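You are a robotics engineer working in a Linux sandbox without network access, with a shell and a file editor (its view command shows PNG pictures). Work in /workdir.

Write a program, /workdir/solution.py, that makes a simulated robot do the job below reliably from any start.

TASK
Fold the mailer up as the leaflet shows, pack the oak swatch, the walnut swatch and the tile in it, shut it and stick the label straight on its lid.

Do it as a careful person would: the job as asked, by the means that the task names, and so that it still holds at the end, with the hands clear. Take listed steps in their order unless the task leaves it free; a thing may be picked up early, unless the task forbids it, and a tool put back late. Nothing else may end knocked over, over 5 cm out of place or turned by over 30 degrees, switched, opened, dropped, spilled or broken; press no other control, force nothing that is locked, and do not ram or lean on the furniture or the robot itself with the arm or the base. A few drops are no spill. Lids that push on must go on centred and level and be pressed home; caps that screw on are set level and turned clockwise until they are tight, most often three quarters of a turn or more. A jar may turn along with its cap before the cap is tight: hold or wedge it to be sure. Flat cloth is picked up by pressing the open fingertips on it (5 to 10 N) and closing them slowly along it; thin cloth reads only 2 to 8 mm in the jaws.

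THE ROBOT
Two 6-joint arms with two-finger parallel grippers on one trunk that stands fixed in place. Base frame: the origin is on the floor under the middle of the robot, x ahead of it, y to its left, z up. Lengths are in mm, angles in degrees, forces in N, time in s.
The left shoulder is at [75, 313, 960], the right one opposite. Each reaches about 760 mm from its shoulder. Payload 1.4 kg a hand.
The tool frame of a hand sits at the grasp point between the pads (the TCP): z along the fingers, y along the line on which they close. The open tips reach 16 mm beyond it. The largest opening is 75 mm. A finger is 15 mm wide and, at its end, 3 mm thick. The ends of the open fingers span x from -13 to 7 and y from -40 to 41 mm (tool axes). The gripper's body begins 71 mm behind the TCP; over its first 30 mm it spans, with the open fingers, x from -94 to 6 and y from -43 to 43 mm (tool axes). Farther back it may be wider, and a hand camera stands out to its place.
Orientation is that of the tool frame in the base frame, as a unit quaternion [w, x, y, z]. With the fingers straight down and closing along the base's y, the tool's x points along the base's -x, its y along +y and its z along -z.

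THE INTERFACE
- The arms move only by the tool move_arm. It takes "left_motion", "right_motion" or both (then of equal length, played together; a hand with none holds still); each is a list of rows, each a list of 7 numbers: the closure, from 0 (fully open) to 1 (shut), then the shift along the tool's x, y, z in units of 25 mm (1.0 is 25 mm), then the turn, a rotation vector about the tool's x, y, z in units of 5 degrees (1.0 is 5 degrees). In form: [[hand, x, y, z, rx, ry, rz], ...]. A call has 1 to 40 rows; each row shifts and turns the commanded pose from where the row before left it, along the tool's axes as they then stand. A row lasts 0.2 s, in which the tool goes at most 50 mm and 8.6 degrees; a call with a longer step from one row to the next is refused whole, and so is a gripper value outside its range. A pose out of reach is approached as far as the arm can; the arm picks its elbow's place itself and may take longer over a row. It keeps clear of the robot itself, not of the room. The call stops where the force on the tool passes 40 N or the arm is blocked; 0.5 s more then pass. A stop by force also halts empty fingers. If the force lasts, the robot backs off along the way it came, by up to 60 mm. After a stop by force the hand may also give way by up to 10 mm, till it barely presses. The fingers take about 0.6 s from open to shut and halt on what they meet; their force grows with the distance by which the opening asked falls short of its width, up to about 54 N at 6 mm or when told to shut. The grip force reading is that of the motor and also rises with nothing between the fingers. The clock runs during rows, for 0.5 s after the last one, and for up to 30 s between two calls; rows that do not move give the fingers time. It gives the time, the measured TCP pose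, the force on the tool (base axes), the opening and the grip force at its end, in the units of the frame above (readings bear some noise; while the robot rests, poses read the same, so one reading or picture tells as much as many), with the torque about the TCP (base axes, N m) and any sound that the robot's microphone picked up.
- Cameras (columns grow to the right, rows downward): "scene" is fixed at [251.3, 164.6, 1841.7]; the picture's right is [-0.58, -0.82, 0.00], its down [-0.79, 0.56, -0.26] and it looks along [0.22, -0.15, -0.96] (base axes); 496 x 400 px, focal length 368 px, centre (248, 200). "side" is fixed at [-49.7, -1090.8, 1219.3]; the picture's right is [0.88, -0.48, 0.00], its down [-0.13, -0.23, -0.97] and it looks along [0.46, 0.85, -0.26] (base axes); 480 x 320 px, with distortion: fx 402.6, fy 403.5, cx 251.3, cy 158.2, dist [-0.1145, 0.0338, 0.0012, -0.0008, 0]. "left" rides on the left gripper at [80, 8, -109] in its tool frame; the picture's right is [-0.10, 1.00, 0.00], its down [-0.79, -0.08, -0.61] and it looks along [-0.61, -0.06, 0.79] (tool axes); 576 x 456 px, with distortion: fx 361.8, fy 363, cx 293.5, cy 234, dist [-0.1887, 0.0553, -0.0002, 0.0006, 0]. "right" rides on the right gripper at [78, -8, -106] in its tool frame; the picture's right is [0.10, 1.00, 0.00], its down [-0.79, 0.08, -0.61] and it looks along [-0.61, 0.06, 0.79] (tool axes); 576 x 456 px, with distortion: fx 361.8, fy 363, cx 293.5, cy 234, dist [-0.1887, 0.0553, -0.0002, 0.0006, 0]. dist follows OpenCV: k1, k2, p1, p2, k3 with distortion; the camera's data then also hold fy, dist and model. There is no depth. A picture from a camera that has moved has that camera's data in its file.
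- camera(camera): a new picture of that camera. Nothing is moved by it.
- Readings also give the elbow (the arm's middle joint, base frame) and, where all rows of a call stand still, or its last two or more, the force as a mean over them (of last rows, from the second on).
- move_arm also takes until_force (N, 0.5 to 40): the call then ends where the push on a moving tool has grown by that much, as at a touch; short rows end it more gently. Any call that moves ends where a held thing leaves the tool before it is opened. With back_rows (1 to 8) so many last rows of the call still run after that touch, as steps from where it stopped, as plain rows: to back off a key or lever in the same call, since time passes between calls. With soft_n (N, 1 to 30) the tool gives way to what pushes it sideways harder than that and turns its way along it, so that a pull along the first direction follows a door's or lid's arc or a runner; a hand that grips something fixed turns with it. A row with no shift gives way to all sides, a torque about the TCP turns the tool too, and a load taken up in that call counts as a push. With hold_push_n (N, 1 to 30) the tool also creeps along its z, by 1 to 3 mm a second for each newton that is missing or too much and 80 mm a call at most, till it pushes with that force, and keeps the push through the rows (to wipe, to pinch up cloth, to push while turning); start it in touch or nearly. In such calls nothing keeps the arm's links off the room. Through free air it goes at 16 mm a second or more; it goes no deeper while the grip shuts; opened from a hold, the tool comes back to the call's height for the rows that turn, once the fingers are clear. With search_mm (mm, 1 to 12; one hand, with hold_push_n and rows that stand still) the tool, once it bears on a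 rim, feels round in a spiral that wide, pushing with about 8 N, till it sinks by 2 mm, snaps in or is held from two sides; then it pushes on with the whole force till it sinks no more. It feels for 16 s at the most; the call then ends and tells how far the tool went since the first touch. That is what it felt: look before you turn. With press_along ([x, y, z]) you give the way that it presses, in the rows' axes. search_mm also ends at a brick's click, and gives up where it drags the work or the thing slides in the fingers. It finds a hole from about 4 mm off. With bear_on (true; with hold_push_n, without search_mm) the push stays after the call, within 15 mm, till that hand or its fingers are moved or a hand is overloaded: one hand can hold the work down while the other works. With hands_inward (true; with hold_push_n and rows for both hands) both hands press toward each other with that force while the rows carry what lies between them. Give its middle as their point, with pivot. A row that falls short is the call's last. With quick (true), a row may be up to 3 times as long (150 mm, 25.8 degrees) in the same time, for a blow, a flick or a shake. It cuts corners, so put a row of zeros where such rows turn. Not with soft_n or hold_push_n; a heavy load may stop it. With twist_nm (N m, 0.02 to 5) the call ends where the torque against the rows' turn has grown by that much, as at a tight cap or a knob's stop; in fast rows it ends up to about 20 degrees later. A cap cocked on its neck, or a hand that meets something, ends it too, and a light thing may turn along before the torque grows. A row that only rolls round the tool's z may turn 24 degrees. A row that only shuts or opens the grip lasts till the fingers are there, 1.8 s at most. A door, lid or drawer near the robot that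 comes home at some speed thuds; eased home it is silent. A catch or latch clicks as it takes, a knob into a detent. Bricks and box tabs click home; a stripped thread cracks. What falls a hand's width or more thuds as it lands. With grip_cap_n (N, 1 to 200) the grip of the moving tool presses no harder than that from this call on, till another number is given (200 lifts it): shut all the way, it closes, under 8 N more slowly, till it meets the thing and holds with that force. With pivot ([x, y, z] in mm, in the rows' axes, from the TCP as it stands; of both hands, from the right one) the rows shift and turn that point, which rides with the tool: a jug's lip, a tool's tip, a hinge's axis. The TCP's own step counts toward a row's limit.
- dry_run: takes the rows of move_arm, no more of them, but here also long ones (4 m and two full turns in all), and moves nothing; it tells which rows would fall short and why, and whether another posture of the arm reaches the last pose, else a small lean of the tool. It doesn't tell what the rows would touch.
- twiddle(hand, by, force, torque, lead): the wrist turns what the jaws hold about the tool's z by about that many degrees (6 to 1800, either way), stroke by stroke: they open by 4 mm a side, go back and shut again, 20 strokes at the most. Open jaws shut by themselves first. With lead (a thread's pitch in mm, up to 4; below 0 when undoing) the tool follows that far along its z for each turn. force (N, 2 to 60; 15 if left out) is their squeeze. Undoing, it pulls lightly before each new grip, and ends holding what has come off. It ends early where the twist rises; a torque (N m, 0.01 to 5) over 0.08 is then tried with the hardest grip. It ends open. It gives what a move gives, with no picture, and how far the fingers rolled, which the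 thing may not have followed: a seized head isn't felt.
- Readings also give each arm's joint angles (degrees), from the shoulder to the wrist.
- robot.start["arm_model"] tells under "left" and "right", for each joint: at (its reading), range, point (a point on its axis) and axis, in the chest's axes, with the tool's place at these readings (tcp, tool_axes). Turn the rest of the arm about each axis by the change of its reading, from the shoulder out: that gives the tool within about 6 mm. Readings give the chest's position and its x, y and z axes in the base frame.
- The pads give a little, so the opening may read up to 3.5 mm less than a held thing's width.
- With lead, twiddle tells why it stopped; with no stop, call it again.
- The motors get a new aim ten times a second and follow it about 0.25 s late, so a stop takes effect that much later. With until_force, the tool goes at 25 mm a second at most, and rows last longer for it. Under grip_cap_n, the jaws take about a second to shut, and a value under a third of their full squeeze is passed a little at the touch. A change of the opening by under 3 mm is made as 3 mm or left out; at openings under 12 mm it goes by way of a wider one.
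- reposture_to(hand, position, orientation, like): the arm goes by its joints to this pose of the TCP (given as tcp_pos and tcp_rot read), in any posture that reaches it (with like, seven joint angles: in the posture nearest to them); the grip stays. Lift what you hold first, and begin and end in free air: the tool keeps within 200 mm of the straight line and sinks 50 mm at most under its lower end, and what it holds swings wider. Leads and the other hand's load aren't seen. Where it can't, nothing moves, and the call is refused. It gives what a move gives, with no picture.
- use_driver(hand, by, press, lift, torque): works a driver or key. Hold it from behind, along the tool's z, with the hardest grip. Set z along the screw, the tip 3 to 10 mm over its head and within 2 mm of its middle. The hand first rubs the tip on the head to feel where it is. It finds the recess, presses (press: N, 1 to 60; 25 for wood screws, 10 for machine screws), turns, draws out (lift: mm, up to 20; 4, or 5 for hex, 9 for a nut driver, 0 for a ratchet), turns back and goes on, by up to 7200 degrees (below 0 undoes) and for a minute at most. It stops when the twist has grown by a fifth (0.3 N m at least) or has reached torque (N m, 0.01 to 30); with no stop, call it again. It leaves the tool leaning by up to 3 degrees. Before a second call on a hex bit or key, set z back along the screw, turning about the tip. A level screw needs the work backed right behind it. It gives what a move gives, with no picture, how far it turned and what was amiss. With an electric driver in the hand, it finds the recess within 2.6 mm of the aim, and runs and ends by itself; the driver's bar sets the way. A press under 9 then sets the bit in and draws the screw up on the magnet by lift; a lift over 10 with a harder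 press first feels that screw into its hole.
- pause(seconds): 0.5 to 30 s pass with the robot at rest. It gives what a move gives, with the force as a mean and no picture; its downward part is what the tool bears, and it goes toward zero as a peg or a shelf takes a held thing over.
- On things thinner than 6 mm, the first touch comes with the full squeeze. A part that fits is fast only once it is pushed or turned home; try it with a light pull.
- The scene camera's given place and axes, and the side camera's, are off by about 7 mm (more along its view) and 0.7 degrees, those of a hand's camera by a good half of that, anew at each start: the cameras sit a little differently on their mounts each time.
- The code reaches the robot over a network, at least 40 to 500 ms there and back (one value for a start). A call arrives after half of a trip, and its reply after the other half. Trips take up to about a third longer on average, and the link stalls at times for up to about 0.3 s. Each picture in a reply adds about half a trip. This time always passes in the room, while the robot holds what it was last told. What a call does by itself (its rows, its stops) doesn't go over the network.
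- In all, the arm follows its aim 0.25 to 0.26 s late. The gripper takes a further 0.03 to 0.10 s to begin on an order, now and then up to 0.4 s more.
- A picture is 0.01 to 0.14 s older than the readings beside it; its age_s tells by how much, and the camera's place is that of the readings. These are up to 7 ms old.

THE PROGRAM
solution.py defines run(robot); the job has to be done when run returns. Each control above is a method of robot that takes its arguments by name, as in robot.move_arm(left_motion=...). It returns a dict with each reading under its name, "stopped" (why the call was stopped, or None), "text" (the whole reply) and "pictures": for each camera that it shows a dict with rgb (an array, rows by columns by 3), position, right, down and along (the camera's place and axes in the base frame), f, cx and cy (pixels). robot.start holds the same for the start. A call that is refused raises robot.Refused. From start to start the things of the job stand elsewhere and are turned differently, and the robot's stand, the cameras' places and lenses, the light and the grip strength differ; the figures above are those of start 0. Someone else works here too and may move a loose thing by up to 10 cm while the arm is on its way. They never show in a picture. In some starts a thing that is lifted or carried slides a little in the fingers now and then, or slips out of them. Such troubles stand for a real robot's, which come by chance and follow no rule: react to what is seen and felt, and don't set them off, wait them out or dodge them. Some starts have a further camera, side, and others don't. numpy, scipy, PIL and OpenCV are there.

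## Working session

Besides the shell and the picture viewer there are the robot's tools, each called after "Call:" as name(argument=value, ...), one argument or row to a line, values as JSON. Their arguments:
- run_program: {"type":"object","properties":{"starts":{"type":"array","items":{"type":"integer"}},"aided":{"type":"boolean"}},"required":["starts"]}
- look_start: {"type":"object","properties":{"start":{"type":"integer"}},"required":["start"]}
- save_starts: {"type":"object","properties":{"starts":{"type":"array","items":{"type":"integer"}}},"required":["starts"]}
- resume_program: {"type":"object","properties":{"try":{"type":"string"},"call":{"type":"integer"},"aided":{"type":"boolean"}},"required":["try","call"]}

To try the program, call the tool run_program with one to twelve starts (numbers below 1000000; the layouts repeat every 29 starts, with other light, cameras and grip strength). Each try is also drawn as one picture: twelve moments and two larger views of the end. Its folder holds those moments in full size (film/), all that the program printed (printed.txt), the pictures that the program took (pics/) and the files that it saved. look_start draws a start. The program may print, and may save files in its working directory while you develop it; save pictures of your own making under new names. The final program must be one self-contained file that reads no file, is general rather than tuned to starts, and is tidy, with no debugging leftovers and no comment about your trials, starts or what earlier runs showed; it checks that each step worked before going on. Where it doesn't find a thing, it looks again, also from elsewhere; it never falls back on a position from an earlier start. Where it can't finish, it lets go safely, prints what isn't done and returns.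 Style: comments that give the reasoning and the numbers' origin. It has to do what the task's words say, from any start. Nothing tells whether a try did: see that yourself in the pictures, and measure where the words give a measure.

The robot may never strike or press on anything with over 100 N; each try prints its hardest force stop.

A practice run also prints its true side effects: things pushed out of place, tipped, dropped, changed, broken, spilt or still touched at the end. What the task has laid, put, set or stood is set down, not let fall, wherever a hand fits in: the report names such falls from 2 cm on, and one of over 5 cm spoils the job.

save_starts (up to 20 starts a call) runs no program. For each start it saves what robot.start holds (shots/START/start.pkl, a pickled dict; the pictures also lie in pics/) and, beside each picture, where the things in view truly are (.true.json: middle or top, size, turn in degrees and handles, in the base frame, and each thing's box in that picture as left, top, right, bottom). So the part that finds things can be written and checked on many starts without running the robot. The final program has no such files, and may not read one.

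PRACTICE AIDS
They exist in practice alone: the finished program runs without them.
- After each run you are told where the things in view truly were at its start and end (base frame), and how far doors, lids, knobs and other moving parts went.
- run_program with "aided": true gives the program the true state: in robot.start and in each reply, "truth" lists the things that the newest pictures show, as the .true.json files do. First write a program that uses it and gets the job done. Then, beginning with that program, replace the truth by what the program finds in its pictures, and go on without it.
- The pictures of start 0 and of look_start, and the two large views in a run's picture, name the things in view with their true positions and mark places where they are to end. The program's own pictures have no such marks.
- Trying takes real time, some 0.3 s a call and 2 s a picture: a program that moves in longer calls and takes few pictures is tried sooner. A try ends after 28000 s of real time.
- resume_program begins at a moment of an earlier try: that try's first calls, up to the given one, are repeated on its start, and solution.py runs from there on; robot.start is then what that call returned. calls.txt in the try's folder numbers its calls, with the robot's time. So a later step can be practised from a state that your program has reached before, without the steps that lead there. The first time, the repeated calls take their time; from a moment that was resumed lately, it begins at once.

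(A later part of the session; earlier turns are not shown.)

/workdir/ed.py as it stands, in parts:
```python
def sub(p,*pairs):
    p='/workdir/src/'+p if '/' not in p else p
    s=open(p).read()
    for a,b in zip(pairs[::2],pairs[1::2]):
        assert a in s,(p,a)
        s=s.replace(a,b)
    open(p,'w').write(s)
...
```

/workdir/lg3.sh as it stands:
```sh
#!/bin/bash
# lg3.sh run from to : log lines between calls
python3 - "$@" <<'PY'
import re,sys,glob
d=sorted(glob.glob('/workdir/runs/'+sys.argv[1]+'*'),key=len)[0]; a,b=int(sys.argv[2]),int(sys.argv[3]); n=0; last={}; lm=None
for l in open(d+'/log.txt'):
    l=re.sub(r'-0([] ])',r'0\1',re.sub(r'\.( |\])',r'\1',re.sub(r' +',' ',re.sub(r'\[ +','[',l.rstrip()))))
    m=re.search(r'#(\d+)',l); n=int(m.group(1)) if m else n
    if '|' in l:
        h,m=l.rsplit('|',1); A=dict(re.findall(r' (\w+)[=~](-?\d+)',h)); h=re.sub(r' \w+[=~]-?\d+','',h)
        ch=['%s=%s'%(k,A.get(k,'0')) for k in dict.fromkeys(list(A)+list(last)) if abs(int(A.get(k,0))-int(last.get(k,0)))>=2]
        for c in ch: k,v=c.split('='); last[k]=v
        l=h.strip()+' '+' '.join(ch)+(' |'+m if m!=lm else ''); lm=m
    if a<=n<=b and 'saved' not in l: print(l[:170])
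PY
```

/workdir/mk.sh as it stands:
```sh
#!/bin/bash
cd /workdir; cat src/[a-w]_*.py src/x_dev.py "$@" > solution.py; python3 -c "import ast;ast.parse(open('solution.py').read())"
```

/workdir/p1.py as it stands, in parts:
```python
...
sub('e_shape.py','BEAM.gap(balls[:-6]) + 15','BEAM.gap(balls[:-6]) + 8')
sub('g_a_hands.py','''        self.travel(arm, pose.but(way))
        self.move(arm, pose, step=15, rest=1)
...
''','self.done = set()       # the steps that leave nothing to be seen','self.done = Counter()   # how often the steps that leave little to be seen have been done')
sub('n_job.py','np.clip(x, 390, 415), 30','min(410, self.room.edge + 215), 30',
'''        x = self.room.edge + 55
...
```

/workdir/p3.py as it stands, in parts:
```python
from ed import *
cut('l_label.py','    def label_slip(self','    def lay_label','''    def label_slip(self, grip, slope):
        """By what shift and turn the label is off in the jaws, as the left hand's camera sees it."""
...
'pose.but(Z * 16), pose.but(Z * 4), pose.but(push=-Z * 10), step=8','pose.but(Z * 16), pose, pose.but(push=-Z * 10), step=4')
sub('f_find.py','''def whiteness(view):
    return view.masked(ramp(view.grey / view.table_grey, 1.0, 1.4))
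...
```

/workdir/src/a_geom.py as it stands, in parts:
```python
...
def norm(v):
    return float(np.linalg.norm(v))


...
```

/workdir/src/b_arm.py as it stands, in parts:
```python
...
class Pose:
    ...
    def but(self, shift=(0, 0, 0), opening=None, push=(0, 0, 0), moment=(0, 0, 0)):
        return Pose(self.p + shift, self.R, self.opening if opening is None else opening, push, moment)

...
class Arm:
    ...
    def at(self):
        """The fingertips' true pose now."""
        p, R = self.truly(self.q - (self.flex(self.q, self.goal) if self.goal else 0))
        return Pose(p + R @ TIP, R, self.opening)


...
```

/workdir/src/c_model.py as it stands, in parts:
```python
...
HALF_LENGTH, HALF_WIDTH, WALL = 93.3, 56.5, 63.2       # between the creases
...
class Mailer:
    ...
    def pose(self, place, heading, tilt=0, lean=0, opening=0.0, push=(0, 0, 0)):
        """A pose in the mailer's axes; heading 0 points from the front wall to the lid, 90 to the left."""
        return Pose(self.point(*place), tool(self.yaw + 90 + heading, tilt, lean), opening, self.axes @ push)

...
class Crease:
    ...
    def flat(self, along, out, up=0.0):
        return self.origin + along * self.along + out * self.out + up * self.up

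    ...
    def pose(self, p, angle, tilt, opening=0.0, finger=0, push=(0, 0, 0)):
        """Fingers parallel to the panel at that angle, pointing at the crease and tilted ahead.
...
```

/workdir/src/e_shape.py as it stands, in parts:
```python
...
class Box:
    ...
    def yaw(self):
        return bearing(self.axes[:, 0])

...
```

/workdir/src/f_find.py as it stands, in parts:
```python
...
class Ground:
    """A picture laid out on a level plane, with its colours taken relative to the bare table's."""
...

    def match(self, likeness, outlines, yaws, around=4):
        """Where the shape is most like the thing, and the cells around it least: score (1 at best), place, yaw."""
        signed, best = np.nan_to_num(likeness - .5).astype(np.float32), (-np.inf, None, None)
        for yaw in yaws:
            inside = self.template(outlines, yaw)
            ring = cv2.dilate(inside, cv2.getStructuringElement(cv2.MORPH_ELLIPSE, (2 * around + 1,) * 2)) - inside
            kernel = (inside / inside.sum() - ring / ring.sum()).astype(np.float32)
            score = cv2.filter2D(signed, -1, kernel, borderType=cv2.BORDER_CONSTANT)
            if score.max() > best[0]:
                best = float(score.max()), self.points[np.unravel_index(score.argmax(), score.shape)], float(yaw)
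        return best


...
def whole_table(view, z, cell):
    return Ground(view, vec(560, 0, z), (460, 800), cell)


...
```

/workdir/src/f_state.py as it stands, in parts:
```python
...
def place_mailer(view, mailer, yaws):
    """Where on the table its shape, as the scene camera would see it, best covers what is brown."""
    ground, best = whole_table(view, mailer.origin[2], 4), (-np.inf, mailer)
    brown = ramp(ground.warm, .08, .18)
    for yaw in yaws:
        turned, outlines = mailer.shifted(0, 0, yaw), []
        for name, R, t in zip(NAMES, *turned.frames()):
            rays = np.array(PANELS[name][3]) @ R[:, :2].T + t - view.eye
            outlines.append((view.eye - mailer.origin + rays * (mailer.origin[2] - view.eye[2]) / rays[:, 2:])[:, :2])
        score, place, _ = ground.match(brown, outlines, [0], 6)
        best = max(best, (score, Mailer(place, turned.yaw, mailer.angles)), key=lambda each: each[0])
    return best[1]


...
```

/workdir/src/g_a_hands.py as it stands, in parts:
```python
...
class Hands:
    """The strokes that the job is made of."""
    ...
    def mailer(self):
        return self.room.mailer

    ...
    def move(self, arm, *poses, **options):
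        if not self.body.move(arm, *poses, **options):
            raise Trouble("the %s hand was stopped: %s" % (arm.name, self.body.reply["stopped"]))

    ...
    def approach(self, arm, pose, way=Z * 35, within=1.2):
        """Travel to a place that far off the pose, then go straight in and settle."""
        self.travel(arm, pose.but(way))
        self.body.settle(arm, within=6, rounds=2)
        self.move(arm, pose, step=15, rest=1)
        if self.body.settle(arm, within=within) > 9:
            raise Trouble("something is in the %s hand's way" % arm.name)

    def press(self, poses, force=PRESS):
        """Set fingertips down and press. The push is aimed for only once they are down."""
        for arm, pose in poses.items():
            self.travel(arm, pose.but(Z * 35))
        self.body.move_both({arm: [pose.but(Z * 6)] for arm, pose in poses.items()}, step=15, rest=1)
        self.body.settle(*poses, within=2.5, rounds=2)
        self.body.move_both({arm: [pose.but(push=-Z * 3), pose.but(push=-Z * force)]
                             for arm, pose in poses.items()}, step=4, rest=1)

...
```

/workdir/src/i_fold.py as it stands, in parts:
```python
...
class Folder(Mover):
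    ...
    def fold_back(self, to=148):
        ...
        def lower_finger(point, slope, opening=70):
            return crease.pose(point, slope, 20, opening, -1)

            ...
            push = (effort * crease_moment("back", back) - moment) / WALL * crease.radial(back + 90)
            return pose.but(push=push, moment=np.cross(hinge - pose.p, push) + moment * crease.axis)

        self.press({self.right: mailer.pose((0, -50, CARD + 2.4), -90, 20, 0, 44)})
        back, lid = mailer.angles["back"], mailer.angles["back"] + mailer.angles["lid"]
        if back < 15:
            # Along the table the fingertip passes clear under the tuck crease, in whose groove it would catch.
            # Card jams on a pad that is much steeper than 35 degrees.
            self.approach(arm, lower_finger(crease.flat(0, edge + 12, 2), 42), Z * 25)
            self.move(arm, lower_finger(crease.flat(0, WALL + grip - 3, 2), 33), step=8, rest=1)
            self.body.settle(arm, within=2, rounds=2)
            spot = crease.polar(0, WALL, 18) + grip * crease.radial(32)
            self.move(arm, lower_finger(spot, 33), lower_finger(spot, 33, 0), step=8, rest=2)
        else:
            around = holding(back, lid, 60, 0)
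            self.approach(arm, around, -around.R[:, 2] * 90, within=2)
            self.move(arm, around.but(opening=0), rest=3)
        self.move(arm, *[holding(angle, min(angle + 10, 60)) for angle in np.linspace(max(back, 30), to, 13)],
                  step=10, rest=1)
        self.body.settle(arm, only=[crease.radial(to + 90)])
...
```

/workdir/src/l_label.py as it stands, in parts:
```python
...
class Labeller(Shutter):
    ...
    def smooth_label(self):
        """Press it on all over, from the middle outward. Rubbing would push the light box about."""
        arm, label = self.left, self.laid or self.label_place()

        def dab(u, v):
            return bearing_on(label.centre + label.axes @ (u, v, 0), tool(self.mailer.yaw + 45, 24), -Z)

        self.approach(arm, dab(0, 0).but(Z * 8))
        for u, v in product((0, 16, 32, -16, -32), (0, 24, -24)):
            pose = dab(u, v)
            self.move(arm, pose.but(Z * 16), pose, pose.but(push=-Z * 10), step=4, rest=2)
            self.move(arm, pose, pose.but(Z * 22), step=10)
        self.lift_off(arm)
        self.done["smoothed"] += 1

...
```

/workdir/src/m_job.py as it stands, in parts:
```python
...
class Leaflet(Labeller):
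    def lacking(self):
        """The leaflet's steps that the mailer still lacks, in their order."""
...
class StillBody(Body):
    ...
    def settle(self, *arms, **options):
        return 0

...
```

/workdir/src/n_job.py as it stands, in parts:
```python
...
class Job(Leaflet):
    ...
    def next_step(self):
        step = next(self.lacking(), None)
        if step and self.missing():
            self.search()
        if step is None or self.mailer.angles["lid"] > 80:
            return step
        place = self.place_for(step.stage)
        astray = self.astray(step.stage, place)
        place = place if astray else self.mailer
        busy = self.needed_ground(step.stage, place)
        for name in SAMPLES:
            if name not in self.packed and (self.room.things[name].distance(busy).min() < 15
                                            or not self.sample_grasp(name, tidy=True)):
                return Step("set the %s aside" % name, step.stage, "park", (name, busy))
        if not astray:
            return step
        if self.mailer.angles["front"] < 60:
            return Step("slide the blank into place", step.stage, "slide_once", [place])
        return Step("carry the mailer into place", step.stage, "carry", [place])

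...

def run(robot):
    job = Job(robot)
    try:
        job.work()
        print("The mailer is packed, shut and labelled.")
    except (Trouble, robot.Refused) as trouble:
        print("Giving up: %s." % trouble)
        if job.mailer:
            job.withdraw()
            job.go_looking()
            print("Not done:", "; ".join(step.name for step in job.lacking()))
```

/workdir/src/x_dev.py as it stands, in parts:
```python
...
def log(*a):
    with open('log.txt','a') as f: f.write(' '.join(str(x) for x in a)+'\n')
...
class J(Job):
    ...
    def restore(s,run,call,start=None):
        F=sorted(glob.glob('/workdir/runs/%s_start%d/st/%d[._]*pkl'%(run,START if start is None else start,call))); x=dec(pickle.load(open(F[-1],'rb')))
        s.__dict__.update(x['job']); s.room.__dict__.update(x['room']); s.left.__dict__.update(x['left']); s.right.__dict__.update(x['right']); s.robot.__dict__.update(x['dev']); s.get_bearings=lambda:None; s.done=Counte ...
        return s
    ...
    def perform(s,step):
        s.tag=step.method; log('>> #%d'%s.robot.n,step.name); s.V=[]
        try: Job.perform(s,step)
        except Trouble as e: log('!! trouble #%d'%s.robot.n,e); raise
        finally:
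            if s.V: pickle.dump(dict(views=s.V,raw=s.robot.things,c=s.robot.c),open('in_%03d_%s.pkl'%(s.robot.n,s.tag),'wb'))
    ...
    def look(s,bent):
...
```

```bash
cd /workdir && cat > p4.py <<'EOF'
from ed import *
sub('g_a_hands.py','''    def press(self, poses''','''    def feel_table(self, arm, pose):
        """Touch the table at the pose, and return by how much it lies higher than reckoned.

        A fingertip that rubs on it as it slides forward digs in like a chisel, so millimetres count."""
        self.approach(arm, pose.but(Z * 6), Z * 22, within=2)
        self.move(arm, pose.but(push=-Z * 6), step=3, rest=2)
        return Z * np.clip((arm.at().p - pose.p)[2], -2, 5)

    def press(self, poses''')
sub('i_fold.py','''            self.approach(arm, lower_finger(crease.flat(0, edge + 12, 2), 42), Z * 25)
            self.move(arm, lower_finger(crease.flat(0, WALL + grip - 3, 2), 33), step=8, rest=1)
            self.body.settle(arm, within=2, rounds=2)
''','''            before, under = (lower_finger(crease.flat(0, out, FEEL), slope)
                             for out, slope in ((edge + 12, 42), (WALL + grip - 3, 33)))
            clear = self.feel_table(arm, before) + Z * 2.5
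            self.move(arm, before.but(clear), rest=1)
            self.body.settle(arm, within=1, rounds=2)
            self.move(arm, under.but(clear), step=8, rest=1)
            self.body.settle(arm, within=2, rounds=2, only=(X, Y))
''','FEEL','1')
sub('f_find.py','''yaws, around=4):
        """Where the shape is most like the thing, and the cells around it least: score (1 at best), place, yaw."""
''','''yaws, around=4, near=np.inf):
        """Where the shape is most like the thing, and the cells around it least: score (1 at best), place, yaw.

        The place is no farther from the middle than near."""
        far = np.linalg.norm(self.points - self.points.mean((0, 1)), axis=-1) > near
''','''borderType=cv2.BORDER_CONSTANT)
            if''','''borderType=cv2.BORDER_CONSTANT) - 2 * far
            if''')
sub('f_state.py','whole_table(view, mailer.origin[2], 4), (-np.inf, mailer)','Ground(view, mailer.origin, (500, 500), 4), (-np.inf, mailer)',
'ground.match(brown, outlines, [0], 6)','ground.match(brown, outlines, [0], 6, near=160)',
'Where on the table its shape','Where near by its shape')
sub('l_label.py','''            self.move(arm, pose.but(Z * 16), pose, pose.but(push=-Z * 10), step=4, rest=2)
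            self.move(arm, pose, pose.but(Z * 22), step=10)
''','''            self.move(arm, arm.goal.but(), arm.goal.but(Z * (pose.p[2] + 24 - arm.goal.p[2])), pose.but(Z * 16), step=10, rest=2)
            self.move(arm, pose, pose.but(push=-Z * 10), step=4, rest=2)
''','self.approach(arm, dab(0, 0).but(Z * 8))','self.approach(arm, dab(0, 0).but(Z * 16), Z * 20, within=2)')
sub('n_job.py','''        step = next(self.lacking(), None)
''','''        # Nudging and gathering only make room; where they keep failing, the job may well succeed without.
        step = next((step for step in self.lacking()
                     if step.method not in ("nudge", "gather") or self.tries[step.name] < 2), None)
''')
open('e42.py','w').write('''def run(robot):
    j=J(robot).restore('075',236)
    f=Hands.feel_table
    def g(s,*a):
        r=f(s,*a); log('== feel',r); return r
    Hands.feel_table=g
    j.perform(next(j.lacking())); j.look(["back", "lid", "tuck"])
''')
EOF
python3 p4.py; ./mk.sh e42.py
```

```text
(no output)
```

Call:
resume_program(
  try="075_start17",
  call=236,
  aided=true,
)

```text
start 17: the program ran to its end; ended at 481 s after 34 calls; force stops 0; side effects: none; picture: runs/077_start17/film.png
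truly, at the start (base frame, mm): mailer middle [515.0, 12.0, 741.0], turned 109.0 degrees; oak swatch middle [393.0, 437.0, 748.0], turned 100.0 degrees; mailer inside top [511.0, 11.0, 743.0], turned 109.0 degrees; walnut swatch middle [396.0, 301.0, 748.0], turned 112.0 degrees; tile middle [514.0, 269.0, 748.0], turned -173.0 degrees; label middle [392.0, -388.0, 815.0], turned -114.0 degrees; mailer lid middle [350.0, -46.0, 741.0], turned to -0.0 degrees (shut 90.0, open 0.0); mailer tuck flap middle [272.0, -73.0, 741.0], turned to -0.0 degrees (shut 90.0, open 0.0); mailer left lid wing middle [385.0, -145.0, 741.0], turned to 0.0 degrees (shut 90.0, open 0.0); mailer back wall middle [432.0, -17.0, 741.0], turned to -0.0 degrees (shut 90.0, open 0.0); mailer right lid wing middle [315.0, 53.0, 741.0], turned to 0.0 degrees (shut 90.0, open 0.0); mailer left back ear middle [471.0, -125.0, 741.0], turned to 0.0 degrees (shut 90.0, open 0.0); mailer right back ear middle [395.0, 92.0, 741.0], turned to 0.0 degrees (shut 90.0, open 0.0); mailer right inner wall middle [451.0, 195.0, 741.0], turned to 0.0 degrees (shut 90.0, open 0.0); mailer right wall top middle [462.0, 163.0, 741.0], turned to 0.0 degrees (shut 90.0, open 0.0); mailer left outer wall middle [556.0, -106.0, 741.0], turned to -0.0 degrees (shut 90.0, open 0.0)
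truly, at the end (base frame, mm): mailer middle [433.0, 22.0, 741.0], turned 19.0 degrees; oak swatch middle [393.0, 437.0, 748.0], turned 100.0 degrees; mailer inside top [432.0, 26.0, 743.0], turned 19.0 degrees; walnut swatch middle [473.0, 460.0, 748.0], turned -157.0 degrees; tile middle [601.0, 328.0, 748.0], turned -178.0 degrees; label middle [392.0, -388.0, 815.0], turned -114.0 degrees; mailer tuck flap middle [373.0, 195.0, 879.0], turned to 10.0 degrees (shut 90.0, open 0.0); mailer lid middle [395.0, 131.0, 832.0], turned to -46.6 degrees (shut 90.0, open 0.0); mailer left lid wing middle [295.0, 97.0, 832.0], turned to 0.3 degrees (shut 90.0, open 0.0); mailer right lid wing middle [494.0, 166.0, 832.0], turned to 0.1 degrees (shut 90.0, open 0.0); label feeder middle [436.0, -407.0, 777.0], turned -114.0 degrees; mailer left front ear middle [344.0, -73.0, 771.0], turned to -1.1 degrees (shut 90.0, open 0.0); mailer back wall middle [412.0, 81.0, 773.0], turned to 78.3 degrees (shut 90.0, open 0.0); mailer left back ear middle [303.0, 48.0, 770.0], turned to -10.1 degrees (shut 90.0, open 0.0); mailer right back ear middle [519.0, 123.0, 770.0], turned to -10.1 degrees (shut 90.0, open 0.0); mailer front wall middle [453.0, -35.0, 772.0], turned to 83.0 degrees (shut 90.0, open 0.0)
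truly, parts that move: mailer lid turns from 90 (shut) to 0 (open) degrees: -0 at the start, -85.1 to 12.2 on the way, -46.6 at the end; mailer tuck flap turns from 90 (shut) to 0 (open) degrees: -0 at the start, -0 to 24.9 on the way, 10 at the end; mailer left lid wing turns from 90 (shut) to 0 (open) degrees: 0 at the start, 0 to 0.3 on the way, 0.3 at the end; mailer back wall turns from 90 (shut) to 0 (open) degrees: -0 at the start, -0 to 145.3 on the way, 78.3 at the end; mailer right lid wing turns from 90 (shut) to 0 (open) degrees: 0 at the start, 0 to 0.2 on the way, 0.1 at the end; mailer left back ear turns from 90 (shut) to 0 (open) degrees: 0 at the start, -24.2 to 0.5 on the way, -10.1 at the end; mailer right back ear turns from 90 (shut) to 0 (open) degrees: 0 at the start, -10.1 to 0.4 on the way, -10.1 at the end; mailer right inner wall turns from 90 (shut) to 0 (open) degrees: 0 at the start, 0 to 0.6 on the way, 0.4 at the end
```

```bash
cd /workdir && ./lg3.sh $(ls runs | tail -1) 242 262 | cut -c1-110
```

```text
#242 approach l [8 273 34] e[1 -3 -1] F[1 0 0] o70 
#244 settled l [6 277 36] e[-1 0 0] F[-3 -1 0] o70 
#245 feel_table l [7 279 33] e[0 3 3] F[-2 0 9] o70 
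== feel [0 0 2.8]
#246 fold_back l [6 278 34] e[-1 1 -1] F[0 0 -2] o70 
#248 settled l [8 277 36] e[2 1 1] F[0 0 -1] o70 
#249 fold_back l [11 198 37] e[5 3 -1] F[0 3 0] o70 B=3 lid=3 tuck=24
#251 settled l [11 198 35] e[4 3 -3] F[0 4 1] o70 
#252 fold_back l [6 196 73] e[-1 -4 1] F[-1 0 1] o2 B=19 lid=12 tuck=4 | 433 22 741 y19 t0
#253 fold_back l [4 52 125] e[-3 0 5] F[-2 6 10] o2 B=140 LBe=-11 lid=-80 tuck=1
#255 settled l [4 51 121] e[-2 -1 2] F[2 7 8] o2 B=144 LBe=-21 lid=-84
#257 fold_back l [6 128 128] e[-1 -3 0] F[2 -1 0] o2 B=91 LBe=-24 lid=-50
#258 fold_back l [-25 192 179] e[-1 -3 -4] F[-1 -1 -1] o40 B=80 LBe=-10 lid=-47 tuck=10
#259 lift_off r [-5 -45 77] e[-2 1 -5] F[-2 -1 -1] o44 
look fold_back lid=-43 tuck=-3 RFe=-2 RBe=-10 Rw=-4 Lw=-6 | 419 17 0 y19 off [-1.1 -1.2] 0.4
!! tuck-13
```

```bash
cd /workdir && ./mk.sh && cp -r src bak_1030
```

```text
(no output)
```

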